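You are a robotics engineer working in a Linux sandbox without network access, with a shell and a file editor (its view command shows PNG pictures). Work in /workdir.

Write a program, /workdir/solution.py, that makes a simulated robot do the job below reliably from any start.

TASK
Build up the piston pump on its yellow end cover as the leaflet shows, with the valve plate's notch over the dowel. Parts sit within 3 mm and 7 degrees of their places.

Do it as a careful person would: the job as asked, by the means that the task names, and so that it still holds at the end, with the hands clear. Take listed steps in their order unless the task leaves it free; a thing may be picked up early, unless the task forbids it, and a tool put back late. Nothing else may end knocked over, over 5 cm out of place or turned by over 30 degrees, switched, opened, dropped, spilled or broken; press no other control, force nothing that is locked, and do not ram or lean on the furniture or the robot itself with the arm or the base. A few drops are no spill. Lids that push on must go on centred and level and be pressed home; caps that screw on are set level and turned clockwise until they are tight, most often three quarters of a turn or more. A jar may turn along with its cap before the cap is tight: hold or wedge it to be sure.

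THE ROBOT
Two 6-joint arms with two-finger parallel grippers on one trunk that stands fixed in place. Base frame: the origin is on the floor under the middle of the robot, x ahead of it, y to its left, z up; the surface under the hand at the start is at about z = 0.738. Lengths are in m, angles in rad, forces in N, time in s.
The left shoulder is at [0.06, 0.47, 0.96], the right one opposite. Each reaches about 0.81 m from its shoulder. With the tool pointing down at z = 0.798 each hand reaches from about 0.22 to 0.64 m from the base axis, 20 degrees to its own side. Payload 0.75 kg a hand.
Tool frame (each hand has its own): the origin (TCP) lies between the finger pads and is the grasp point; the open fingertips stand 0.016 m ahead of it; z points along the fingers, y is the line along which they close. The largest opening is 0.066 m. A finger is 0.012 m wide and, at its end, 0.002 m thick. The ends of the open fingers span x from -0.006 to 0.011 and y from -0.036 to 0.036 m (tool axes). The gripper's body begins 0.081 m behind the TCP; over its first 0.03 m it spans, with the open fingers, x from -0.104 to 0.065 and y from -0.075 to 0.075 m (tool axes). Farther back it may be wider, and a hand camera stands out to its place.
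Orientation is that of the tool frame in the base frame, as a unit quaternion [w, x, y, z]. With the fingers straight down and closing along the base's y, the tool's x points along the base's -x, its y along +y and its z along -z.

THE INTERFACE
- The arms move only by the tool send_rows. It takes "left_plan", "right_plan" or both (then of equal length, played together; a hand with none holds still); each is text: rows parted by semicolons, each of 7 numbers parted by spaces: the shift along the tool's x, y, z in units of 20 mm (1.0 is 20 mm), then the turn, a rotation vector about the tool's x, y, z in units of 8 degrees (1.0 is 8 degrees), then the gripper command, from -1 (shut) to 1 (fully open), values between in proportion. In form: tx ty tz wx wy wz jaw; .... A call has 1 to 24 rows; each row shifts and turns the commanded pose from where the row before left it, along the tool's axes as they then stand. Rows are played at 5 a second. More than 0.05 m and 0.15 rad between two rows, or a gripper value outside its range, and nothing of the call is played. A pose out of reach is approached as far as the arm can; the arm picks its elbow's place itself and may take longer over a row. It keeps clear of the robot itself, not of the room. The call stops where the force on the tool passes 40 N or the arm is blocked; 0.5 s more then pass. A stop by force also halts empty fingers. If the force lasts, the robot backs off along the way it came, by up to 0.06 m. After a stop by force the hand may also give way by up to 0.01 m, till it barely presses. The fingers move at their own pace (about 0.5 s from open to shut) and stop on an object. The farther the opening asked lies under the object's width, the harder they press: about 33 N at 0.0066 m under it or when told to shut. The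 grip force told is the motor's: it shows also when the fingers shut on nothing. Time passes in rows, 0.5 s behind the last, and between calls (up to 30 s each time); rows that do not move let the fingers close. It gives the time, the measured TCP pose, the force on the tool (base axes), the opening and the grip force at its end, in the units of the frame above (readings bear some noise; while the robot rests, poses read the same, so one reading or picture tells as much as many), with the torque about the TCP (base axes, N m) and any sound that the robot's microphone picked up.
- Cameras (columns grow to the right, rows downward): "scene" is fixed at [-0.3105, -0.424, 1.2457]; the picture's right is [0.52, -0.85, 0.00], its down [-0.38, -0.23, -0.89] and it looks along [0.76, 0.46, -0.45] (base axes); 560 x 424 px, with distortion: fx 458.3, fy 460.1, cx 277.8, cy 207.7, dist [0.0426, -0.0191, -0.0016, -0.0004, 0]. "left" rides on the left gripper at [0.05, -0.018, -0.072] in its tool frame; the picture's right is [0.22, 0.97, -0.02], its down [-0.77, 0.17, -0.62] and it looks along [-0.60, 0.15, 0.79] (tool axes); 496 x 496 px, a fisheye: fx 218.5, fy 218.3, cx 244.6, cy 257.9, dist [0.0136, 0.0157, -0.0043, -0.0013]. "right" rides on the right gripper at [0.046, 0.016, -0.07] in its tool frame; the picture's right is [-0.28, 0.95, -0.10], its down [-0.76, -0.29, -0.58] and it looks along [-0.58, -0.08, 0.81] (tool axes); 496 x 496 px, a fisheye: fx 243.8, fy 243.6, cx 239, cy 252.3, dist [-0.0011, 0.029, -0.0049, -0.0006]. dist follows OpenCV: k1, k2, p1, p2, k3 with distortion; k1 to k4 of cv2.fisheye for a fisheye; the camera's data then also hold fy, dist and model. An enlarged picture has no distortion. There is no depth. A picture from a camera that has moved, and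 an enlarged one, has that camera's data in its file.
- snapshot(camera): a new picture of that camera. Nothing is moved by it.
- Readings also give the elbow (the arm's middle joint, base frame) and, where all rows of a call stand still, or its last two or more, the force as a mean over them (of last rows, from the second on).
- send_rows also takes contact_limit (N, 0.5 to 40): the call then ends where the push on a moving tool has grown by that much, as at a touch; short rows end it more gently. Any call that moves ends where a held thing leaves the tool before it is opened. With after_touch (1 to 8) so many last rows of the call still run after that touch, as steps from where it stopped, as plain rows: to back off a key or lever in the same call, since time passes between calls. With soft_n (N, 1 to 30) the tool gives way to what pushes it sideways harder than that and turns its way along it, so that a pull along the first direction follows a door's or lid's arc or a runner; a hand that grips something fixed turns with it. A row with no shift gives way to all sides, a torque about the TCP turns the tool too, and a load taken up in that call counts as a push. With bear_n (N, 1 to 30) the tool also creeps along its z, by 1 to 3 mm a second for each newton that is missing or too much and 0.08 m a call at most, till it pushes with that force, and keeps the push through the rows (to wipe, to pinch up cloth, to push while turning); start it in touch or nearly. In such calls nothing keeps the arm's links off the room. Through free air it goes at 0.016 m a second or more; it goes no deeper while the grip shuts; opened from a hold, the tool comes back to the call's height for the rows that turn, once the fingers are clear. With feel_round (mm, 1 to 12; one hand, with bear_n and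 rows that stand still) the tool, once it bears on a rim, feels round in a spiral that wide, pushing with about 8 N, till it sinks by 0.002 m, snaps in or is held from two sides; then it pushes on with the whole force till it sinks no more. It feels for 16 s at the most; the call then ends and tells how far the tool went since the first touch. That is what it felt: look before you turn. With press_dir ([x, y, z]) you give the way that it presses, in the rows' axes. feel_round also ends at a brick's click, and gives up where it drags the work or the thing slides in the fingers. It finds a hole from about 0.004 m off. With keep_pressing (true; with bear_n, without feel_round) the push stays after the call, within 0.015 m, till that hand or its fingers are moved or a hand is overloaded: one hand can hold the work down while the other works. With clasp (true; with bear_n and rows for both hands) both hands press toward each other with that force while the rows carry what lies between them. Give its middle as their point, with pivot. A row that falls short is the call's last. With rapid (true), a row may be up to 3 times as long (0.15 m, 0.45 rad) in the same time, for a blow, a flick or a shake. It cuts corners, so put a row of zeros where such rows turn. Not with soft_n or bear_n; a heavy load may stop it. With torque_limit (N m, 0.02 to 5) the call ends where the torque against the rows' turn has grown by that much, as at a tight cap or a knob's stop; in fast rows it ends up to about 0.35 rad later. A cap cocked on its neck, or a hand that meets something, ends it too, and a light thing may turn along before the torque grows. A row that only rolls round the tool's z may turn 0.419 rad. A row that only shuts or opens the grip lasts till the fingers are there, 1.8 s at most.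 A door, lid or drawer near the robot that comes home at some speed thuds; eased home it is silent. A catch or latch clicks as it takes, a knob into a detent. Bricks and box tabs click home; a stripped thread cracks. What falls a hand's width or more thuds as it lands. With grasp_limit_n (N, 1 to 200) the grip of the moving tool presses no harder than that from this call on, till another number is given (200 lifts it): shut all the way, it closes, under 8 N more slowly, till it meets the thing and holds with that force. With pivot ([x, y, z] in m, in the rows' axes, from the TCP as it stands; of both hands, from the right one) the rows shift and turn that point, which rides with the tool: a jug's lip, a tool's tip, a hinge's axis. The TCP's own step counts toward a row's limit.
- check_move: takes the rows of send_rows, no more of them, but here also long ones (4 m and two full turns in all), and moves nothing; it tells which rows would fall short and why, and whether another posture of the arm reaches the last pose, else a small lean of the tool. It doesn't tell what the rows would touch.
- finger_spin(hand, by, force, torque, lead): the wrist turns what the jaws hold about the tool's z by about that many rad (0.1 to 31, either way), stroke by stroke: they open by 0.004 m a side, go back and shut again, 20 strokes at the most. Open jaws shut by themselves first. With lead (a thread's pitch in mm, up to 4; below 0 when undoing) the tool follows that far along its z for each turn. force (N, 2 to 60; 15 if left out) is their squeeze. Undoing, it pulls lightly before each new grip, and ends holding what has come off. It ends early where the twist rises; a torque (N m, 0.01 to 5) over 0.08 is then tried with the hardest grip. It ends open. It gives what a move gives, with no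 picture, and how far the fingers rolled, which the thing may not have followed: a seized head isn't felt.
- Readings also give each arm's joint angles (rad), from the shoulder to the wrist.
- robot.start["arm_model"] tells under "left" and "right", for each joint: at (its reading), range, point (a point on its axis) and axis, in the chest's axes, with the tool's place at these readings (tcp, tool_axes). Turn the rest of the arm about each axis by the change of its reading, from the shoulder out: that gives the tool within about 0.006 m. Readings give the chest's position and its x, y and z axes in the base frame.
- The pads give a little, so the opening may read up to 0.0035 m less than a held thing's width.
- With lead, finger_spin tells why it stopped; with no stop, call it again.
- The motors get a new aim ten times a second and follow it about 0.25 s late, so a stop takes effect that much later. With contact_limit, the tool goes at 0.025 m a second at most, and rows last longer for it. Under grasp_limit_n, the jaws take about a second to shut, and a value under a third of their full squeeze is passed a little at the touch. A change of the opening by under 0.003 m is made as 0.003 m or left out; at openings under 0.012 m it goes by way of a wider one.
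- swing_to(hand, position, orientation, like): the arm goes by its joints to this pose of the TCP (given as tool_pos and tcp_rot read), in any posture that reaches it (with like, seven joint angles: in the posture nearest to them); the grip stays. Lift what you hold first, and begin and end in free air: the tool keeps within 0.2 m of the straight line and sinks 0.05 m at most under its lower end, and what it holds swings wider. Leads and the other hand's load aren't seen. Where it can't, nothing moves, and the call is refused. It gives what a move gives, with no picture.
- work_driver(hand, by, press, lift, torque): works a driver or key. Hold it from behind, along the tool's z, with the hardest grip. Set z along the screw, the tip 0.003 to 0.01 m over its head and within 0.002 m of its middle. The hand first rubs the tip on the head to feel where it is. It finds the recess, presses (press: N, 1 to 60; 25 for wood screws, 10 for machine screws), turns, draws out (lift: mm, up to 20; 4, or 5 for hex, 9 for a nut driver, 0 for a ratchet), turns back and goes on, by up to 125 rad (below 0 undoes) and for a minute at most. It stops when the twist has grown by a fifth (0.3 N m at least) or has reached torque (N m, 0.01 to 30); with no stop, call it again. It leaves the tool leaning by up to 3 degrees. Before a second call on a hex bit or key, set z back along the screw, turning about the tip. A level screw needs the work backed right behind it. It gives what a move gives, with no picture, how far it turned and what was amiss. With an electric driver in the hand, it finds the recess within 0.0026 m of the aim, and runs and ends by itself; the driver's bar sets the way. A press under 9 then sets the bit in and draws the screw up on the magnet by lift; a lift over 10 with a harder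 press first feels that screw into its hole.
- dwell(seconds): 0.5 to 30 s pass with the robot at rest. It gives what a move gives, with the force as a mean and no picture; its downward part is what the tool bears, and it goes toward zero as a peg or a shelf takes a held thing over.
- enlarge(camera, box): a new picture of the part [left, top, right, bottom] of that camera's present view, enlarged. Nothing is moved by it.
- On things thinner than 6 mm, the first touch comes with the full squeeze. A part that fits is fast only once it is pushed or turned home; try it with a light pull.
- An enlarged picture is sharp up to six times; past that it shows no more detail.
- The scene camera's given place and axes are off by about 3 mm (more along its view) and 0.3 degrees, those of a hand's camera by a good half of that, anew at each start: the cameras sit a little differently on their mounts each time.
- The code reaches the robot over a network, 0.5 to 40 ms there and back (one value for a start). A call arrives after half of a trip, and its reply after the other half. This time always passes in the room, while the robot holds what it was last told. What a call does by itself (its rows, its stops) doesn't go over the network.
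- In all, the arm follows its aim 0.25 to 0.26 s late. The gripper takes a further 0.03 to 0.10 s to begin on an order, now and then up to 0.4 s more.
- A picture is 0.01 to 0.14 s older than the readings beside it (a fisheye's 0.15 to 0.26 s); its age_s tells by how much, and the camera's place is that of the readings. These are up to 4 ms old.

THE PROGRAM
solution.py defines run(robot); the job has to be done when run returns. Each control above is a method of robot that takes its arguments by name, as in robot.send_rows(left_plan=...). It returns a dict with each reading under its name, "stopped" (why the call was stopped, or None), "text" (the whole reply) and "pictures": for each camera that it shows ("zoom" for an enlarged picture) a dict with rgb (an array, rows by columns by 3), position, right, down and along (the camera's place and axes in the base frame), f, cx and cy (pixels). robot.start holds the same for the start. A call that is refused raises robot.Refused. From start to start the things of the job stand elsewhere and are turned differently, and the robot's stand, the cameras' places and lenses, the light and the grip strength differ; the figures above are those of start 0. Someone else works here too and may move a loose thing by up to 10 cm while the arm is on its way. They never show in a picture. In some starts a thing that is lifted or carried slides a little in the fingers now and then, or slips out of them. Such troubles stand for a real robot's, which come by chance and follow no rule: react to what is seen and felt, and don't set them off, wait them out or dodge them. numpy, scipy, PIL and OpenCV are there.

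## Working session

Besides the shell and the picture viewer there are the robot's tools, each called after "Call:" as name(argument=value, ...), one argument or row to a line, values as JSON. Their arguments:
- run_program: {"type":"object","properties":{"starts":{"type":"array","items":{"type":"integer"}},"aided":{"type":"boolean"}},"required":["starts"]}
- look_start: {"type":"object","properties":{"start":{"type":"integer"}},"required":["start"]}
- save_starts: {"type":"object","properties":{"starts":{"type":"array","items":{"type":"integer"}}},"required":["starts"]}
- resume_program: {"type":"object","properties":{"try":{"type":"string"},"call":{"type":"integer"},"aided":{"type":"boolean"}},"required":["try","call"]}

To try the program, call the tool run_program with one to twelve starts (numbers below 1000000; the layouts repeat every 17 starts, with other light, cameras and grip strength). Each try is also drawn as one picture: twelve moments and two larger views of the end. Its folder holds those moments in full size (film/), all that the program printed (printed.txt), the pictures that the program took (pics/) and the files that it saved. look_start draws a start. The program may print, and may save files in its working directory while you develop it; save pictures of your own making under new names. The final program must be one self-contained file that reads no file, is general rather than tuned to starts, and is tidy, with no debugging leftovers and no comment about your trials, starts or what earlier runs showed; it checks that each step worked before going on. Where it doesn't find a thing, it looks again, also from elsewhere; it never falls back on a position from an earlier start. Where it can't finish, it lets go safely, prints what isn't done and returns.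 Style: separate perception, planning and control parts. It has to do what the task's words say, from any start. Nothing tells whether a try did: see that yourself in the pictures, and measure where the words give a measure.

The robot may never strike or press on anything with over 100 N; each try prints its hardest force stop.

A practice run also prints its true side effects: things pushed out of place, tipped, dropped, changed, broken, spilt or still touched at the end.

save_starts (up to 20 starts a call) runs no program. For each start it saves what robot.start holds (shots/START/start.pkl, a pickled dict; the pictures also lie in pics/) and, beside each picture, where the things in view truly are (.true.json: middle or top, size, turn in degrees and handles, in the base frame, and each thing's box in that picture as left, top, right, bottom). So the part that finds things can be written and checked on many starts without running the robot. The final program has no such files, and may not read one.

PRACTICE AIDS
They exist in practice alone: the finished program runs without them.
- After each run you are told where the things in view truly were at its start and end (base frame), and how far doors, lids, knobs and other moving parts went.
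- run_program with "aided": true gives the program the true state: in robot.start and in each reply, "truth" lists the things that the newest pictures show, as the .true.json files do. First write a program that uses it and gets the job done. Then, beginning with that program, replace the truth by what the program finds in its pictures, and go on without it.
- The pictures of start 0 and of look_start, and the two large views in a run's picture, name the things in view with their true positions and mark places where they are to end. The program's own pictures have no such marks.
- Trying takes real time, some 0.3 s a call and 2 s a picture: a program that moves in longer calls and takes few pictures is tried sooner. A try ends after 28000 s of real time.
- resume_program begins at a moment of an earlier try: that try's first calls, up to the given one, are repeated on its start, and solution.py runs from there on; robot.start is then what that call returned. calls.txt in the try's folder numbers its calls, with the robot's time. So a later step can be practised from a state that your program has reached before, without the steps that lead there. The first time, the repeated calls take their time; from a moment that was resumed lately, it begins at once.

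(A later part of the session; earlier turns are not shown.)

```bash
cd /workdir; cat src/30_views.py src/40_bench.py
```

```text
# ------------------------------------------------------------------------------------------------
# Perception: pictures and edge fitting
# ------------------------------------------------------------------------------------------------

def sample(image, pixels):
    """Bilinear samples of an image at a 2-D array of pixel positions; zero outside."""
    return cv2.remap(image, pixels.astype(np.float32), None, cv2.INTER_LINEAR)


def camera_pose(picture):
    u, _, v = np.linalg.svd(np.array([picture["right"], picture["down"], picture["along"]]).T)
    return make_pose(u @ v, picture["position"])


class Lens:
    """Maps points in a camera's frame to pixels."""

    FIELD = 1.08    # the usable angle from the axis
    WIDEST = 1.7    # the same for an enlarged picture, as a tangent

    def __init__(self, picture):
        self.focal = np.array([picture["f"], picture.get("fy", picture["f"])])
        self.centre = np.array([picture["cx"], picture["cy"]]) - 0.5
        self.fisheye = picture["dist"] if picture.get("model") == "fisheye" else None
        self.size = picture["rgb"].shape[0]

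    def project(self, points):
        points = np.asarray(points)
        if self.fisheye is None:
            scale = 1 / np.maximum(points[..., 2], MM)
        else:
            radius = np.hypot(points[..., 0], points[..., 1]) + 1e-12
            angle = np.minimum(np.arctan2(radius, points[..., 2]), 1.6)
            scale = angle * np.polyval([*self.fisheye[::-1], 1], angle**2) / radius
        return points[..., :2] * scale[..., None] * self.focal + self.centre

    def box_round(self, points):
        """The box to enlarge, so that the undistorted picture shows the points and is still sharp."""
        flat = np.clip(points[:, :2] / np.maximum(points[:, 2:], MM), -self.WIDEST, self.WIDEST)
        half = max(np.ptp(flat, axis=0).max() / 2, self.size / 12 / self.focal[0])
        middle = np.clip((flat.min(0) + flat.max(0)) / 2, half - self.WIDEST, self.WIDEST - half)
        corners = [[*(middle + half * np.array(side)), 1] for side in itertools.product((-1, 1), repeat=2)]
        inner = np.sort(self.project(corners), axis=0)[1:3]
        return [int(round(value)) for value in np.clip(inner, 0, self.size - 1).ravel()]


@dataclass
class Stance:
    """How an arm stood when it took a picture."""

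    hand: str
    joints: np.ndarray
    load: float


class View:
    """A hand camera's picture, with a mask of the pixels where nothing is known to hide a plane."""

    def __init__(self, picture, stance, mount, opening, plane):
        self.rgb = np.asarray(picture["rgb"], np.uint8)
        self.lens = Lens(picture)
        self.stance = stance
        self.plane = plane
        self.clear = np.zeros(self.rgb.shape[:2], np.uint8)
        self.clear[3:-3, 3:-3] = 1
        if self.lens.fisheye is not None:
            rows, columns = np.indices(self.clear.shape)
            radius = np.hypot(columns - self.lens.centre[0], rows - self.lens.centre[1])
            self.clear[radius > Lens.FIELD * self.lens.focal[0]] = 0
        for side in (-1, 1):
            sections = [apply(inverse(mount), finger_section(back, opening, side))
                        for back in np.linspace(-0.001, 0.075, 13)]
            for near, far in zip(sections, sections[1:]):
                self.hide(np.vstack([near, far]), margin=0.008)

    def hide(self, points, margin=0.003):
        """Masks a convex body, given by points in the camera's frame, with a margin in rad."""
        heights = apply(inverse(self.plane), points)[:, 2:]
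        if heights.max() > 1.5 * MM:
            pixels = self.lens.project(points - np.minimum(heights, 0) * self.plane[:3, 2])
            hull = cv2.convexHull(np.clip(pixels, -2e4, 2e4).astype(np.int32))
            cv2.fillConvexPoly(self.clear, hull, 0)
            cv2.polylines(self.clear, [hull], True, 0, int(2 * margin * self.lens.focal[0]) + 1)

    def hide_cylinder(self, top, radius, height):
        self.hide(apply(top, cylinder_points(radius, height)))

    def shows(self, points):
        return sample(self.clear, self.lens.project(points)[None])[0] > 0

    def flatten(self, plane, half, step):
        """The picture and its mask, drawn onto a square of the plane (a pose in the camera's frame)."""
        count = int(round(half / step))
        ticks = np.arange(-count, count + 1) * step
        points = (plane[:3, 3] + ticks[None, :, None] * plane[:3, 0]
                  + ticks[:, None, None] * plane[:3, 1])
        pixels = self.lens.project(points)
        image = self.rgb.astype(np.float32)
        shrink = step * self.lens.focal[0] / norm(plane[:3, 3])
        if shrink > 1.3:
            image = cv2.GaussianBlur(image, (0, 0), 0.4 * shrink)
        return sample(image, pixels), sample(self.clear, pixels)


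def gradients(image, blur):
    smooth = cv2.GaussianBlur(image.astype(np.float32), (0, 0), blur)
    return cv2.Scharr(smooth, -1, 1, 0) / 32, cv2.Scharr(smooth, -1, 0, 1) / 32


def edge_field(image, clear):
    """Each pixel's edge direction as a doubled angle, of length one where the edge is distinct."""
    gx, gy = gradients(image, 0.6)
    add = np.ones((1, 3), np.float32)
    xx, yy, xy = (cv2.transform(product, add) for product in (gx * gx, gy * gy, gx * gy))
    weight = clear / (xx + yy + 40)
    return cv2.merge([(xx - yy) * weight, 2 * xy * weight])


def edge_template(kind, yaw, eye, step):
    """The edge field that a part would leave on the plane of its top, seen from the eye."""
    turned = kind.edges_from(eye @ rot_z(yaw))[:, :3] @ rot_z(yaw).T
    flat = eye[:2] + (turned[:, :2] - eye[:2]) * (eye[2] / (eye[2] - turned[:, 2:]))
    angle = 2 * (np.arctan2(kind.edges[:, 4], kind.edges[:, 3]) + yaw) + np.pi
    reach = int(kind.radius / step) + 3
    cells = np.clip(np.round(flat / step).astype(int) + reach, 0, 2 * reach)
    template = np.zeros((2 * reach + 1, 2 * reach + 1, 2), np.float32)
    np.add.at(template, (cells[:, 1], cells[:, 0]), np.column_stack([np.cos(angle), np.sin(angle)]))
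    return cv2.GaussianBlur(template, (0, 0), 0.6) / len(angle)


def match_scores(field, kind, yaws, eye, step):
    """For each cell of an edge field, how well the part fits there and at which of the yaws."""
    templates = [edge_template(kind, yaw, eye, step) for yaw in yaws]
    reach = len(templates[0]) // 2
    padded = cv2.copyMakeBorder(field, reach, reach, reach, reach, cv2.BORDER_CONSTANT)
    scores = np.array([cv2.matchTemplate(padded, t, cv2.TM_CCORR) for t in templates])
    return scores.max(0), np.asarray(yaws)[scores.argmax(0)]


def peaks(scores, count, spacing):
    """The best cells (row, column) of a score map, no two nearer than the spacing."""
    scores = scores.copy()
    for _ in range(count):
        row, column = np.unravel_index(scores.argmax(), scores.shape)
        yield row, column
        cv2.circle(scores, (int(column), int(row)), int(spacing), -1, -1)


def all_yaws(kind, spacing):
    if not kind.symmetry:
        return [0.0]
    period = TURN / kind.symmetry
    return wrap(np.linspace(0, period, int(np.ceil(period / spacing)), endpoint=False), period)


def search(view, kind, guess, reach, yaws):
    """The likeliest pose of a part in the plane of the guess, within that reach of it."""
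    step = kind.radius / 28
    field = edge_field(*view.flatten(guess, kind.radius + reach, step))
    scores, best_yaw = match_scores(field, kind, yaws, inverse(guess)[:3, 3], step)
    offsets = (np.dstack(np.indices(scores.shape)[::-1]) - len(scores) // 2) * step
    scores[norm(offsets, axis=2) > reach] = -1
    cell = np.unravel_index(scores.argmax(), scores.shape)
    return guess @ upright([*offsets[cell], 0], best_yaw[cell])


def candidates(view, kind, plane, half, count):
    """Scores and poses of the places in a square of a plane that look most like a part's top."""
    step = max(kind.radius / 24, norm(plane[:3, 3]) / 300)
    image, clear = view.flatten(plane, half + kind.radius, step)
    scores, yaws = match_scores(edge_field(image, clear), kind, all_yaws(kind, (20 if kind is VALVE else 7) * DEG),
                                inverse(plane)[:3, 3], step)
    face = cylinder_points((kind.radius + kind.hole) / 2, 0, 1)[:, :2] / step
    for row, column in peaks(scores, count, kind.radius / step):
        own, around = np.median(sample(image, np.array([face, 3 * face]) + [column, row]), axis=1)
        hollow = not kind.hole and own.sum() < 0.4 * around.sum()
        offset = (np.array([column, row]) - len(scores) // 2) * step
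        if kind.tint * (own[0] - own[2]) >= 0 and not hollow and norm(offset) < half:
            yield scores[row, column], plane @ upright([*offset, 0], yaws[row, column])


@dataclass
class Fit:
    """A part's pose in a camera's frame.

    The edges' misfit after a small motion in the part's own axes is weights @ motion + misfit.
    """

    pose: np.ndarray
    weights: np.ndarray
    misfit: np.ndarray
    quality: float
    stance: Stance

    def residual(self, pose):
        return self.weights @ to_motion(inverse(self.pose) @ pose) + self.misfit

    def blend(self, guess, spread):
        """The pose that agrees best with the edges and with a guess of that spread."""
        rows = np.vstack([self.weights, np.diag(1 / np.asarray(spread))])
        wanted = np.concatenate([-self.residual(guess), np.zeros(6)])
        return guess @ to_pose(np.linalg.lstsq(rows, wanted, rcond=None)[0])


def spread_of(level, height, tilt, yaw):
    return np.array([level, level, height, tilt, tilt, yaw])


def project_edges(lens, edges, pose):
    """Pixels and normals of edge samples, and their shift along these per motion of the part."""
    points, tangents = apply(pose, edges[:, :3]), edges[:, 3:6] @ pose[:3, :3].T
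    flat = points[:, :2] / points[:, 2:]
    along = (tangents[:, :2] - flat * tangents[:, 2:]) * lens.focal
    normals = along[:, ::-1] * [1, -1] / norm(along, axis=1, keepdims=True)
    scaled = normals * lens.focal
    slope = (np.column_stack([scaled, -(scaled * flat).sum(1)]) / points[:, 2:]) @ pose[:3, :3]
    return lens.project(points), normals, np.hstack([slope, np.cross(edges[:, :3], slope)])


def find_edges(slopes, pixels, normals, polarity, reach):
    """For each sample, the distance to the best edge along its normal, and whether there is one."""
    steps = np.arange(-np.ceil(reach.max()) - 1, np.ceil(reach.max()) + 1.1, 0.5)
    probes = pixels[:, None] + steps[None, :, None] * normals[:, None]
    gx, gy = (sample(slope, probes) for slope in slopes)
    across = gx * normals[:, None, :1] + gy * normals[:, None, 1:]
    strength = norm(across, axis=2)
    usable = ((strength**2 > 0.8 * (gx**2 + gy**2).sum(2)) & (strength > 1.8)
              & (across.sum(2) * polarity[:, None] >= 0) & (abs(steps) <= reach))
    crest = (strength >= np.roll(strength, 1, 1)) & (strength > np.roll(strength, -1, 1))
    score = usable * crest * np.sqrt(strength) * np.exp(-0.7 * (steps / reach)**2)
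    best, rows = np.clip(score.argmax(1), 2, len(steps) - 3), np.arange(len(pixels))
    before, at, after = (strength[rows, best + i] for i in (-2, 0, 2))
    fine = np.clip(0.5 * (before - after) / np.minimum(before - 2 * at + after, -1e-3), -0.7, 0.7)
    return steps[best] + fine, score.max(1) > 0


def fit_edges(view, kind, guess, spread):
    """Refines a part's pose in an enlarged picture; None if too little of it shows."""
    slopes = gradients(view.rgb, 0.8)
    pixel = norm(guess[:3, 3]) / view.lens.focal[0]
    tolerance = max(1.0, 0.16 * MM / pixel)
    widest = max((0.3 * MM + kind.radius / 18) / pixel, 2 * tolerance)
    pose = guess
    for reach in np.geomspace(widest, 2 * tolerance, 7):
        edges = kind.edges_from(inverse(pose)[:3, 3])
        shown = view.shows(apply(pose, edges[:, :3]))
        if shown.mean() < 0.25:
            return None
        edges = edges[shown]
        pixels, normals, jacobian = project_edges(view.lens, edges, pose)
        bevel = np.cross(edges[:, 3:6], UP) * edges[:, 8:] - abs(edges[:, 8:]) * UP
        half = (jacobian[:, :3] * bevel).sum(1) / 2
        across, found = find_edges(slopes, pixels + half[:, None] * normals, normals, edges[:, 6],
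                                   reach + abs(half[:, None]))
        motion, drift = np.zeros(6), to_motion(inverse(guess) @ pose)
        for _ in range(4):
            offset = across - abs(half) * np.sign(across - jacobian @ motion)
            weight = found / (1 + (4 * (offset - jacobian @ motion) / reach)**2) / tolerance**2
            information = (jacobian.T * weight) @ jacobian
            motion = np.linalg.solve(information + np.diag(spread**-2.0),
                                     jacobian.T @ (weight * offset) - drift / spread**2)
        pose = pose @ to_pose(motion)
    rest = offset - jacobian @ motion
    good = found & (abs(rest) < tolerance + kind.radius / 250 / pixel)
    shares = [good[kind.groups[shown] == group].mean() for group in range(len(kind.curves))
              if (kind.groups[shown] == group).sum() >= 6]
    values, axes = np.linalg.eigh(information + 1e-6 * np.eye(6))
    weights = (axes * np.sqrt(values)).T
    misfit = -np.linalg.solve(weights.T, jacobian.T @ (weight * rest))
    # An edge seen a little too wide or narrow all round reads as a change of distance.
    blur = weights[:, :3] @ inverse(pose)[:3, 3] * (0.03 * MM + 0.15 * pixel) / kind.radius
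    soften = np.linalg.inv(np.linalg.cholesky(np.eye(6) + np.outer(blur, blur)))
    quality = (good.mean() + min(shares, default=0)) / 2 * min(1.0, 0.6 + shown.mean())
    return Fit(pose, soften @ weights, soften @ misfit, quality, view.stance)


def best_fit(fits):
    return max(filter(None, fits), key=lambda fit: fit.quality, default=None)


def locate(view, kind, guess, reach, yaws, lifts, tilt):
    """The best fit of a part near a guess, tried at each of the lifts along the line of sight, or None."""
    spread, eye = spread_of(3 * MM, 5 * MM, tilt, 0.1), inverse(guess)[:3, 3]
    return best_fit(fit_edges(view, kind, search(view, kind, guess @ upright(lift * eye / eye[2]), reach, yaws), spread)
                    for lift in lifts)


def dowel_scores(view, cover):
    """How sharply something stands out at each of the four places where the dowel may be."""
    scores = np.full(4, np.nan)
    for quarter in range(4):
        plane = cover @ upright(rot_z(quarter * TURN / 4) @ DOWEL)
        image, clear = view.flatten(plane, 5 * MM, 0.4 * MM)
        if clear.all():
            grey = np.log(image.mean(2) + 30)
            detail = cv2.GaussianBlur(grey, (0, 0), 0.8) - cv2.GaussianBlur(grey, (0, 0), 2.0)
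            scores[quarter] = abs(detail[6:-6, 6:-6]).mean()
    return scores


# ------------------------------------------------------------------------------------------------
# Perception: what stands on the bench
# ------------------------------------------------------------------------------------------------

GOOD_FIT, SURE_FIT, CERTAIN_FIT = 0.5, 0.6, 0.72
LIKELY_MATCH = 0.42
LEVEL, ASKEW = 0.5 * DEG, 8 * DEG


@dataclass(eq=False)
class Thing:
    kind: Kind
    pose: np.ndarray
    level: float = None     # height of its top over the table, if it stands upright on something known
    fitted: bool = False
    mark: Landmark = None

    @property
    def top(self):
        return self.pose[:3, 3]

    @property
    def on_pedestal(self):
        return abs((self.level or 0) - self.kind.height - BOARD_SIZE[2] - ON_PEDESTAL) < MM

    @property
    def solid(self):
        if self.kind is COVER:
            return Solid(self.pose, COVER.height, half=(0.064, 0.056))
        return Solid(self.pose, self.kind.height, self.kind.radius)


class Bench:
    """The robot's knowledge of the parts, kept up to date by looking at them."""

    def __init__(self, calibration):
        self.calibration = calibration
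        self.chart = Chart()
        self.things = []
        self.last_seen = {}
        self.fixtures = []
        self.standing_hand = []

    def all(self, kind, fitted=None):
        return [t for t in self.things if t.kind is kind and fitted in (None, t.fitted)]

    def lacks(self, kind):
        return len(self.all(kind)) < ORDER.count(kind)

    def lose(self, thing):
        """Notes that a thing is no longer where it was."""
        self.things.remove(thing)
        self.last_seen[thing.kind] = thing.top

    def solids(self, without=None):
        table = Solid(upright(self.calibration.table * UP), 0.2, 2.0)
        return [table, *self.fixtures, *self.standing_hand, *(t.solid for t in self.things if t is not without)]

    def heights_round(self, thing, place):
        """The heights of all that would be under a part at that place, or close beside it."""
        solids = [*self.fixtures[:2], *(t.solid for t in self.things if t is not thing)]
        return [self.calibration.table, *(s.pose[2, 3] for s in solids if s.aside(place) < thing.kind.radius + 6 * MM)]

    def view(self, arm, kind, pose, reach):
        """An enlarged view of a part near a pose, with the held part and taller neighbours masked."""
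        view = arm.zoom(pose, kind.radius + reach, kind.relief)
        if view:
            to_camera = inverse(self.calibration.camera(view.stance))
            for thing in self.things:
                top = arm.tool @ arm.hold if thing is arm.held else thing.pose
                above = top[2, 3] - pose[2, 3]
                if above > 3 * MM and thing.kind is not COVER and level_distance(top, pose) < 0.15:
                    view.hide_cylinder(to_camera @ top, thing.kind.radius, min(thing.kind.height, above))
        return view

    def measure(self, arm, kind, pose, reach, yaws=None, lifts=(0.0,), tilt=LEVEL):
        """A good fit of a part near that pose, or None."""
        view = self.view(arm, kind, pose, reach)
        if view is None:
            return None
        guess = inverse(self.calibration.camera(view.stance)) @ pose
        fit = locate(view, kind, guess, reach, all_yaws(kind, 4 * DEG) if yaws is None else yaws, lifts, tilt)
        return fit if fit and fit.quality > GOOD_FIT else None

    def pose_of(self, fit, guess=None, spread=None):
        """A fit's pose in the base frame, blended with a guess if one is given."""
        camera = self.calibration.camera(fit.stance)
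        return camera @ (fit.pose if guess is None else fit.blend(inverse(camera) @ guess, spread))

    def level_of(self, thing, fit):
        """How badly a fit agrees with the likeliest support at its place, and the top's height on that one."""
        kind, table, place = thing.kind, self.calibration.table, self.pose_of(fit)[:3, 3]
        feet = [(0.0, max((kind.radius - 3 * MM - solid.aside(place) for solid in self.fixtures[:2]), default=0))]
        for solid, berth in zip(self.fixtures, (ON_PEDESTAL, IN_RACK)):
            feet += [(solid.height + rise, solid.aside(place)) for rise in {0, berth * (kind.berth == berth)}]
        feet += [(other.top[2] - table, 0) for other in self.things
                 if other.kind.wide and other is not thing and other.solid.aside(place) < 0]
        doubt = (0.0032 + 0.12 * MM / kind.radius) * norm(fit.pose[:3, 3]) + 0.2 * MM
        return min((np.hypot((table + foot + kind.height - place[2]) / doubt, np.clip(conflict / (4 * MM), 0, 3)),
                    foot + kind.height) for foot, conflict in feet)

    def record(self, thing, fit, stays=1.2 * MM):
        """Takes in a fit of an upright thing; farther off than `stays`, it has been moved."""
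        seen, mark = self.pose_of(fit), thing.mark
        spread = spread_of(0.05, 0.3 * MM, 0.15 * DEG, 0.2)
        guess = upright([*seen[:2, 3], self.calibration.table + thing.level], yaw_of(seen))
        seen = self.pose_of(fit, guess, spread) if stays < 0.01 else seen
        if (mark is None or abs(mark.level - thing.level) > MM or level_distance(seen, mark.pose) > stays
                or abs(wrap(yaw_of(seen) - mark.state[3])) * thing.kind.radius > stays):
            thing.mark = Landmark(np.append(seen[:3, 3], yaw_of(seen)), thing.level)
        self.calibration.add(fit, thing.mark)
        thing.pose = self.pose_of(fit, thing.mark.pose, spread)

    def record_loose(self, thing, fit):
        """Takes in a fit of a loose thing, which may lie askew or on something unknown."""
        disagreement, thing.level = self.level_of(thing, fit)
        if disagreement > 4 or tilt_of(self.pose_of(fit)) > 3 * DEG:
            thing.pose, thing.level, thing.mark = self.pose_of(fit), None, None
        else:
            self.record(thing, fit, stays=4 * MM)

    def observe(self, arm, thing, reach=8 * MM):
        """Looks at a thing again; tells whether it is there."""
        fit = self.measure(arm, thing.kind, thing.pose, reach) if thing.level else None
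        if not thing.fitted and (fit is None or fit.quality < CERTAIN_FIT):
            other = self.measure(arm, thing.kind, thing.pose, reach, lifts=(-8 * MM, 0, 8 * MM),
                                 tilt=ASKEW if thing.kind.wide else LEVEL)
            fit = best_fit([fit, other])
        if fit:
            (self.record if thing.fitted else self.record_loose)(thing, fit)
        return fit is not None

    def observe_rotor(self, arm):
        """Looks at the fitted retainer together with the pistons in it; tells whether it is there."""
        retainer, count = self.all(RETAINER)[0], len(self.all(PISTON, fitted=True))
        guess = shifted(retainer.pose, (PISTON.seated - RETAINER.seated) * UP)
        fit = self.measure(arm, ROTORS[count], guess, 6 * MM, np.arange(-24, 25, 3) * DEG)
        if fit:
            seen = self.pose_of(fit, guess, spread_of(0.05, 0.3 * MM, 0.15 * DEG, 0.5))
            self.set_rotor(upright([*seen[:2, 3], retainer.top[2]], yaw_of(seen)))
        return fit is not None

    def set_rotor(self, pose):
        """Gives the fitted retainer a new pose; the pistons in it go along."""
        self.carry([*self.all(RETAINER), *self.all(PISTON, fitted=True)], pose)

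    @staticmethod
    def carry(things, pose):
        """Gives the first of the things a new pose, and lets the others go along."""
        motion = pose @ inverse(things[0].pose)
        for thing in things:
            thing.pose, thing.mark = motion @ thing.pose, None

    def find_over(self, arm, thing, seat, highest):
        """Looks for a part on its seat and up to that far straight over it; tells whether it is there."""
        before = thing.pose
        for tilt in (LEVEL, ASKEW) if thing.kind.wide else (LEVEL,):
            for height in np.arange(0, highest + 4 * MM, 7 * MM):
                thing.pose = shifted(seat, height * UP)
                fit = self.measure(arm, thing.kind, thing.pose, 4 * MM + height / 20, lifts=(0, 3.5 * MM), tilt=tilt)
                if fit:
                    thing.pose = self.pose_of(fit, upright(thing.top, yaw_of(self.pose_of(fit))),
                                              spread_of(0.8 * MM + height / 15, 0.02, tilt, 0.5))
                    return True
        thing.pose = before
        return False

    def observe_held(self, arm):
        """Measures how the held part sits in the fingers; tells whether it was seen."""
        kind, mount = arm.held.kind, self.calibration.mount(arm.hand)
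        view = arm.zoom(arm.tool @ arm.hold, kind.radius + 7 * MM, kind.relief)
        yaws = np.arange(-20, 21, 4) * DEG if kind.symmetry else [0.0]
        fit = locate(view, kind, inverse(mount) @ arm.hold, 7 * MM, yaws, (0, -4 * MM),
                     (0.3 if kind.slender else 4) * DEG)
        if fit is None or fit.quality < GOOD_FIT:
            return False
        arm.hold = mount @ fit.pose
        return True

    def survey(self, arm):
        """A plain picture, which also goes into the chart."""
        view = arm.snapshot()
        self.chart.add(view, self.calibration.camera(view.stance), self.calibration.table)
        return view

    def scan(self, arm, kinds):
        """Adds the parts of those kinds that stand under the hand's camera and are not yet known."""
        view = self.survey(arm)
        camera, table = self.calibration.camera(view.stance), self.calibration.table
        for kind in kinds:
            for thing in self.things if kind not in self.last_seen else []:
                view.hide_cylinder(inverse(camera) @ thing.pose, thing.kind.radius + MM, thing.kind.height)
            planes = [inverse(camera) @ upright([*camera[:2, 3], table + foot + kind.height])
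                      for foot in (3 * MM, 22 * MM)]
            found = [c for plane in planes for c in candidates(view, kind, plane, 0.7 * (camera[2, 3] - table), 24)]
            tried, misses = [], 0
            for score, pose in sorted(found, key=lambda candidate: -candidate[0]):
                if score < LIKELY_MATCH or misses == 7 or not self.lacks(kind):
                    break
                place, ray = camera @ pose, pose[:3, 3] / norm(pose[:3, 3])
                sight = np.linspace(place[:3, 3] + 0.015 * UP, camera[:3, 3], 30)
                known = apply(inverse(camera), [thing.top for thing in self.things])
                if (all(norm(np.cross(pose[:3, 3], other)) > kind.radius for other in tried)
                        and norm(np.cross(known, ray), axis=1).min() > 0.012
                        and view.shows(apply(pose, cylinder_points(kind.radius, 0, 1))).mean() > 0.8
                        and all(solid.distances(sight).min() > 0 for solid in self.solids())):
                    tried.append(ray)
                    misses += not self.identify(arm, kind, place)

    def identify(self, arm, kind, place):
        """Looks closely whether a part of that kind is near a pose, and adds it if so."""
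        fallen = kind.wide and kind in self.last_seen
        lifts = self.calibration.table + np.array([0, 8, 17, 30]) * MM + kind.height - place[2, 3]
        fit = self.measure(arm, kind, place, 5 * MM, lifts=lifts, tilt=ASKEW if fallen else LEVEL)
        thing = Thing(kind, place)
        if fit and fit.quality > SURE_FIT and (self.level_of(thing, fit)[0] < 2.6
                                               or fallen and fit.quality > CERTAIN_FIT):
            self.things.append(thing)
            self.record_loose(thing, fit)
        return thing in self.things
```

```bash
cd /workdir; cat src/50_planning.py src/55_pump.py src/65_mover.py
```

```text
# ------------------------------------------------------------------------------------------------
# Planning
# ------------------------------------------------------------------------------------------------

def box_points(x, y, z, spacing=15):
    """Points on the faces of a box whose limits are given in mm."""
    limits = np.array([x, y, z])
    ticks = [np.linspace(low, high, int((high - low) / spacing) + 2) for low, high in limits]
    points = np.array(list(itertools.product(*ticks)))
    return points[((points == limits[:, 0]) | (points == limits[:, 1])).any(1)] * MM


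GRIPPER_BOXES = [((-30, 30), (-75, 75), (-100, -70)), ((-113, -57), (-23, 23), (-125, -95)),
                 ((40, 68), (-35, 35), (-92, -68))]
GRIPPER_BODY = np.vstack([box_points(*box) for box in GRIPPER_BOXES])
ROBOT_BODY = [Solid(upright((0, 0, 0.838)), 0.3, half=(0.176, 0.7)),
              *(Solid(upright((*chain.shoulder[:2], top)), top - 0.8, radius)
                for chain in CHAINS.values() for top, radius in ((0.877, 0.141), (1.1, 0.11)))]


def hand_points(opening):
    """Points on the surface of the hand, in the tool frame."""
    backs = np.array([0, 2, 4, 7, 10, 14, 18, 24, 30, 38, 46, 56, 66, 76]) * MM
    sections = np.array([finger_section(back, opening, side) for back in backs for side in (-1, 1)])
    between = [share * sections + (1 - share) * sections[:, [1, 0, 3, 2]] for share in (1, 2 / 3)]
    return np.vstack([np.reshape(between, (-1, 3)), GRIPPER_BODY])


def hand_solids(tool):
    """A hand that stands wide open, as an obstacle for the other."""
    wrist = ((-35, 35), (-40, 40), (-240, -100))
    fingers = [(x, sorted(side * np.array(y)), z) for side in (-1, 1)
               for x, y, z in (((-6, 13), (29, 36), (-5, 16)), ((-30, 24), (29, 56), (-70, -5)))]
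    solids = []
    for box in np.array([*GRIPPER_BOXES, wrist, *fingers]) * MM:
        size = box[:, 1] - box[:, 0]
        solids.append(Solid(tool @ upright([*box[:2].mean(1), box[2, 1]]), size[2], half=tuple(size[:2] / 2)))
    return solids


def clearance(tool, points, solids):
    """The room left round points of the tool frame; less of it counts far from the fingertips."""
    placed = apply(tool, points)
    doubt = 0.03 * norm(points - FINGER_END * UP, axis=1)
    return min((solid.distances(placed) - doubt).min() for solid in solids)


def shortfall(margin, comfortable):
    """A cost that grows as a margin shrinks, and is endless once the margin is used up."""
    margin = np.asarray(margin) / comfortable
    return np.inf if margin.min() < 0 else float((np.maximum(1 - margin, 0)**2).sum())


def grip_pose(depth, heading, lean):
    """The tool pose, in a part's frame, whose fingers end at its axis and that deep under its top."""
    rotation = tool_rotation(heading, lean)
    corners = finger_section(0.0, 0.0, 1)[:2] @ rotation.T
    share = np.clip(0.5 - 0.7 * lean, 0.1, 0.9)
    beyond = np.interp(lean / DEG, [48, 60], [0, 4 * MM])
    pad = (1 - share) * corners[0] + share * corners[1] - beyond * direction(heading)
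    return make_pose(rotation, -np.array([pad[0], pad[1], corners[:, 2].min() + depth]))


@dataclass
class Station:
    """A place where the fingers close or open on a part, and what they need there."""

    pose: np.ndarray      # the part's
    depth: float
    opening: float
    rise: float           # the hand comes and goes straight over this height
    solids: list
    load: float = 0.0

    def __post_init__(self):
        self.top = self.pose[:3, 3]
        self.solids = [solid for solid in self.solids if solid.distances(self.top[None])[0] < 0.2]
        self.points = hand_points(self.opening)

    def grip(self, heading, lean, height=0.0):
        return shifted(with_yaw(self.pose, 0) @ grip_pose(self.depth, heading, lean), height * UP)


@dataclass
class Plan:
    hand: str
    lean: float
    pick_heading: float
    place_heading: float
    cost: float


class Planner:
    """Chooses grips and paths."""

    LOWER = np.array([-2.6, -1.7, 0.5, -2.6, 0.25, -2.97])
    UPPER = np.array([2.6, 1.18, 2.95, 2.6, 2.12, 2.97])
    COMFORT = np.array([[0.2, 0.1, 0.8, 0.5, 0.25, 0.12], [0.2, 0.1, 0.3, 0.5, 0.25, 0.12]])
    SPINS = np.arange(5, 360, 10) * DEG
    LEANS = np.array([0, 10, 20, 27, 33, 39, 44, 49, 55]) * DEG
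    LIKED_LEAN = 30 * DEG
    LONGEST_SPAN = 0.597
    LIFTING_TORQUE = 11.1    # the most under which a shoulder still rises
    OPEN_HAND = hand_points(FULL_OPENING)

    def __init__(self, calibration):
        self.calibration = calibration

    def strain(self, hand, tool):
        """A cost for nearing the joints' limits or the robot's own body."""
        joints = self.calibration.joints(hand, tool)
        cost = shortfall([joints - self.LOWER, self.UPPER - joints], self.COMFORT)
        if np.isfinite(cost) and tool[0, 3] < 0.4:
            points = apply(CHAINS[hand].forward(joints), self.OPEN_HAND)
            cost += shortfall(min(part.distances(points).min() for part in ROBOT_BODY) - 8 * MM, 0.015)
        return cost

    def overload(self, hand, tool, load):
        """By how much torque the shoulder would be too weak to lift that load."""
        torques = CHAINS[hand].weight_torques(self.calibration.joints(hand, tool, load), load)
        return max(torques[1] - self.LIFTING_TORQUE, 0)

    def station_cost(self, hand, station, heading, lean):
        tool = station.grip(heading, lean)
        cost = self.strain(hand, shifted(tool, station.rise * UP))
        if np.isfinite(cost):
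            cost += self.strain(hand, tool) + 1.5 * self.overload(hand, tool, station.load)
        if np.isfinite(cost):
            cost += 3 * shortfall(clearance(tool, station.points, station.solids) + 1.5 * MM, 9 * MM)
        return cost

    def can_reach(self, hand, station):
        """Whether that hand has an easy grip at a station."""
        bearing = CHAINS[hand].bearing(station.top)
        return any(self.station_cost(hand, station, bearing + spin, lean) < 2
                   for lean, spin in itertools.product(self.LEANS[3:7], self.SPINS))

    def plan(self, pick, place, hands, symmetry):
        """The best way to take a part from one station to another, or None.

        With a symmetry, the part has to end with the second station's yaw or one that comes to the same.
        """
        found, turn = [], yaw_of(place.pose) - yaw_of(pick.pose)
        for hand, lean in itertools.product(hands, self.LEANS):
            pick_bearing, place_bearing = (CHAINS[hand].bearing(station.top) for station in (pick, place))
            starts = {}
            for end_spin in self.SPINS:
                heading = place_bearing + end_spin
                end_cost = self.station_cost(hand, place, heading, lean)
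                if not np.isfinite(end_cost):
                    continue
                spins = self.SPINS if not symmetry else (
                    heading - turn - pick_bearing + np.arange(symmetry) * TURN / symmetry) % TURN
                for spin in spins:
                    if spin not in starts:
                        starts[spin] = self.station_cost(hand, pick, pick_bearing + spin, lean)
                    cost = (starts[spin] + end_cost + 0.15 * abs(spin - end_spin)
                            + 0.1 * abs(wrap(end_spin)) + 5 * (lean - self.LIKED_LEAN)**2)
                    if np.isfinite(cost):
                        found.append(Plan(hand, lean, pick_bearing + spin, heading, cost))
        for plan in sorted(found, key=lambda plan: plan.cost)[:60]:
            poses = self.sweep(plan.hand, pick.grip(plan.pick_heading, plan.lean, pick.rise),
                               place.grip(plan.place_heading, plan.lean, place.rise))
            if all(np.isfinite(self.strain(plan.hand, tool)) for tool in poses):
                return plan
        return None

    def drag(self, hand, start, load, points, solids):
        """Poses that slide a load, the way with most room, to where the shoulder can lift it."""
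        inward = CHAINS[hand].bearing(start[:3, 3]) + np.pi
        options = []
        for angle in np.arange(-60, 61, 20) * DEG:
            poses = [start]
            while self.overload(hand, poses[-1], load + 0.02) and len(poses) < 40:
                poses.append(shifted(poses[-1], 4 * MM * direction(inward + angle)))
            room = min(clearance(tool, points, solids) for tool in poses[len(poses) // 4:])
            options.append((min(room, 0.015) - 0.2 * MM * len(poses), poses))
        return max(options, key=lambda option: option[0])[1]

    def steadying_grip(self, hand, station, stroke):
        """The heading and lean of a low grip that can turn a part clockwise by a stroke, ending there."""
        bearing = CHAINS[hand].bearing(station.top)

        def cost(grip):
            heading, lean = grip
            return (sum(self.station_cost(hand, station, heading + back, lean) for back in (0, stroke / 2, stroke))
                    + 2 * (heading - bearing) - 3 * lean)

        best = min(itertools.product(bearing - np.arange(30, 56, 5) * DEG, np.arange(52, 70, 4) * DEG), key=cost)
        return best if np.isfinite(cost(best)) else None

    def viewpoint(self, hand, eye, solids, spin=0.35, lean=35 * DEG):
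        """A tool pose that puts the camera at the eye, as near that spin and lean as may be."""
        offset = self.calibration.mount(hand)[:3, 3]
        bearing = CHAINS[hand].bearing(eye)
        options = itertools.product(np.arange(0, 0.2, 0.02), [spin % TURN, *self.SPINS], [lean, *self.LEANS])
        for back, turn, slant in sorted(options, key=lambda o: 12 * o[0] + abs(o[1] - spin % TURN)
                                        + 2.5 * abs(o[2] - lean)):
            rotation = tool_rotation(bearing + turn, slant)
            tool = make_pose(rotation, eye - back * direction(bearing) - rotation @ offset)
            if self.strain(hand, tool) < 0.6 and clearance(tool, self.OPEN_HAND, solids) > 0.02:
                return tool
        return None

    def within_reach(self, hand, tool):
        """The pose, drawn toward the shoulder as far as the arm's length calls for."""
        bearing, distance, height = CHAINS[hand].wrist(tool)
        excess = distance - np.sqrt(self.LONGEST_SPAN**2 - height**2)
        return shifted(tool, -max(excess, 0) * direction(bearing))

    @staticmethod
    def sweep(hand, start, end):
        """Poses that swing the wrist round the shoulder and keep what the hand holds upright."""
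        chain = CHAINS[hand]
        ends, slants = [], []
        for tool in (start, end):
            wrist = chain.wrist(tool)
            roll = chain.side * chain.solve(tool)[5]
            spin = np.pi - roll + wrap(heading_of(tool) - wrist[0] - np.pi + roll)
            ends.append(np.append(wrist, spin))
            slants.append(make_pose(rot_z(-heading_of(tool)) @ tool[:3, :3]))
        change, slant = ends[1] - ends[0], to_motion(inverse(slants[0]) @ slants[1])
        length = norm(change * [0.6, 1, 1, 0.25]) + 0.25 * norm(slant)
        poses = []
        for share in np.linspace(0, 1, int(length / 0.02) + 2):
            bearing, distance, height, spin = ends[0] + share * change
            rotation = rot_z(bearing + spin) @ (slants[0] @ to_pose(share * slant))[:3, :3]
            wrist = chain.shoulder + distance * direction(bearing) + height * UP
            poses.append(make_pose(rotation, wrist + chain.HAND * rotation[:, 2]))
        return poses

    def route(self, hand, start, end, points, solids):
        """Legs from start to end: up, across as low as is safe, and down."""
        best_room, legs = -np.inf, None
        if level_distance(start, end) > 0.06:
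            solids = [*solids, *ROBOT_BODY, Solid(upright((self.calibration.table + 0.05) * UP), 0.2, 2.0)]
        for cruise in min(start[2, 3], end[2, 3]) + np.arange(0, 0.3, 0.015):
            first, last = (self.within_reach(hand, shifted(tool, (cruise - tool[2, 3]) * UP))
                           if cruise > tool[2, 3] + 3 * MM else tool for tool in (start, end))
            across = self.sweep(hand, first, last)
            wanted = min(0.018, 0.005 + 0.002 * len(across))
            room = np.inf
            for tool in across:
                room = min(room, clearance(tool, points, solids))
                if room <= best_room:
                    break
            if room > best_room:
                best_room = room
                legs = [leg for leg in (straight(start, first), across, straight(last, end)) if leg]
            if room > wanted:
                break
        return legs


def straight(start, end):
    """Poses on the straight way between two poses; none if they are the same."""
    motion = to_motion(inverse(start) @ end)
    if norm(motion) < 1e-9:
        return []
    count = int(max(norm(motion[:3]) / 0.01, norm(motion[3:]) / 0.08)) + 2
    return [start @ to_pose(share * motion) for share in np.linspace(0, 1, count)]


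class Pump:
    """Where the parts belong, given those that are fitted so far."""

    def __init__(self, bench):
        self.bench = bench

    def part(self, kind):
        return self.bench.all(kind, fitted=True)[0]

    def to_do(self):
        """The kinds of the parts that are still to be fitted, in their order."""
        return ORDER[sum(thing.fitted for thing in self.bench.things if thing.kind is not COVER):]

    def guides(self, kind):
        """The fitted parts that a part has to be lined up with."""
        kinds = {VALVE: [], SHAFT: [], RETAINER: [SHAFT, BARREL], PISTON: []}.get(kind, [SHAFT])
        return [self.part(other) for other in (COVER, *kinds)]

    def seat(self, kind):
        """The pose in which the next part of that kind belongs."""
        cover = self.part(COVER)
        position = cover.top if kind in (VALVE, SHAFT) else self.part(SHAFT).top
        if kind is PISTON:
            position = apply(self.part(RETAINER).pose, BORES[len(self.bench.all(PISTON, fitted=True))])
        yaw = yaw_of(self.part(BARREL).pose if kind is RETAINER else cover.pose)
        return upright([*position[:2], cover.top[2] + kind.seated], yaw)

    def height_of(self, thing):
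        """How far a part that comes next is over its seat."""
        return thing.top[2] - self.seat(thing.kind)[2, 3]

    def occupant(self, kind):
        """The part of that kind that rests over the next seat and does not count as fitted, or None."""
        return next((thing for thing in self.bench.all(kind, fitted=False)
                     if level_distance(thing.pose, self.seat(kind)) < 9 * MM), None)

    def is_started(self, thing):
        """Whether a part is a piston whose tip has entered the barrel."""
        tip = PISTON.seated - PISTON.height
        return thing.kind is PISTON and tip + self.height_of(thing) < BARREL.seated - 1.2 * MM

    def is_home(self, thing):
        kind = thing.kind
        turn = wrap(yaw_of(thing.pose) - yaw_of(self.seat(kind))) if kind is VALVE else 0
        return (self.height_of(thing) < {PISTON: 1.3, SPRING: 5}.get(kind, 2.6) * MM
                and max(abs(turn), tilt_of(thing.pose)) < 6 * DEG)

    def accept(self, thing):
        """Counts a part that is home as fitted."""
        thing.pose = upright(thing.top - self.height_of(thing) * UP, yaw_of(thing.pose))
        thing.level, thing.fitted = COVER.height + thing.kind.seated, True

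    def finished_solids(self):
        cover = self.part(COVER).pose
        return [Solid(shifted(cover, kind.seated * UP), kind.seated, kind.radius) for kind in (SHAFT, THRUST)]

    @staticmethod
    def leeway(kind):
        """How well a part has to be lined up before it is lowered."""
        return {VALVE: 1.0, BARREL: 2.0, RETAINER: 0.9, PISTON: 1.2}.get(kind, 1.3) * MM

    @staticmethod
    def entry(kind):
        """How far over its seat a part is when it first meets what guides it."""
        guides = {VALVE: 6 * MM, SHAFT: 3.5 * MM, RETAINER: GUIDE.seated, PISTON: RETAINER.seated}
        return guides.get(kind, SHAFT.seated) + kind.height - kind.seated

    @staticmethod
    def hover(kind):
        """How far over its seat a part has to be to move freely over the pump."""
        tallest = VALVE.seated if kind in (VALVE, SHAFT) else SHAFT.seated
        return tallest + 0.014 + kind.height - kind.seated

    @staticmethod
    def release(kind):
        """How far over its seat a part is let go; the fingers have no room between the pistons' heads."""
        return 12 * MM if kind is PISTON else 0.0

    def station(self, kind):
        return Station(shifted(self.seat(kind), self.release(kind) * UP), kind.grip_depth,
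                       min(2 * kind.radius + 8 * MM, FULL_OPENING), self.hover(kind) - self.release(kind),
                       self.bench.solids(self.occupant(kind)), kind.mass)


class Mover:
    """Takes one arm at a time to places over the bench, while the other waits at its own side."""

    def __init__(self, robot, bench, planner):
        self.bench, self.planner = bench, planner
        self.arms = {hand: Arm(robot, hand, bench.calibration) for hand in SIDE}
        self.parked = set()

    def _go(self, arm, goal, speed=1.0):
        points = hand_points(arm.opening)
        if arm.held:
            kind = arm.held.kind
            points = np.vstack([points, apply(arm.hold, cylinder_points(kind.radius, kind.height, 3))])
        for leg in self.planner.route(arm.hand, arm.tool, goal, points, self.bench.solids(arm.held)):
            arm.follow(leg, speed)

    def _viewpoint(self, arm, place, height, spin, lean):
        eye = np.array([*place[:2], self.bench.calibration.table + height])
        tool = self.planner.viewpoint(arm.hand, eye, self.bench.solids(), -spin * SIDE[arm.hand], lean)
        if tool is None:
            raise Failed("there is no place to look from")
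        return tool

    def park(self, arm):
        if arm.hand not in self.parked:
            self._go(arm, self._viewpoint(arm, [0.40, -0.42 * SIDE[arm.hand]], 0.33, 0.35, 30 * DEG))
            self.parked.add(arm.hand)

    def travel(self, arm, goal, speed=1.0):
        self.park(self.arms[OTHER[arm.hand]])
        self.parked.discard(arm.hand)
        self._go(arm, goal, speed)

    def look_from(self, arm, place, height, spin=0.35, lean=25 * DEG):
        """Brings the empty hand's camera over a place, that high over the table."""
        self.travel(arm, self._viewpoint(arm, place, height, spin, lean))
        arm.set_opening(FULL_OPENING)
        arm.settle()

    def nearest_arm(self, place):
        return self.arms["left" if place[1] > 0 else "right"]
```

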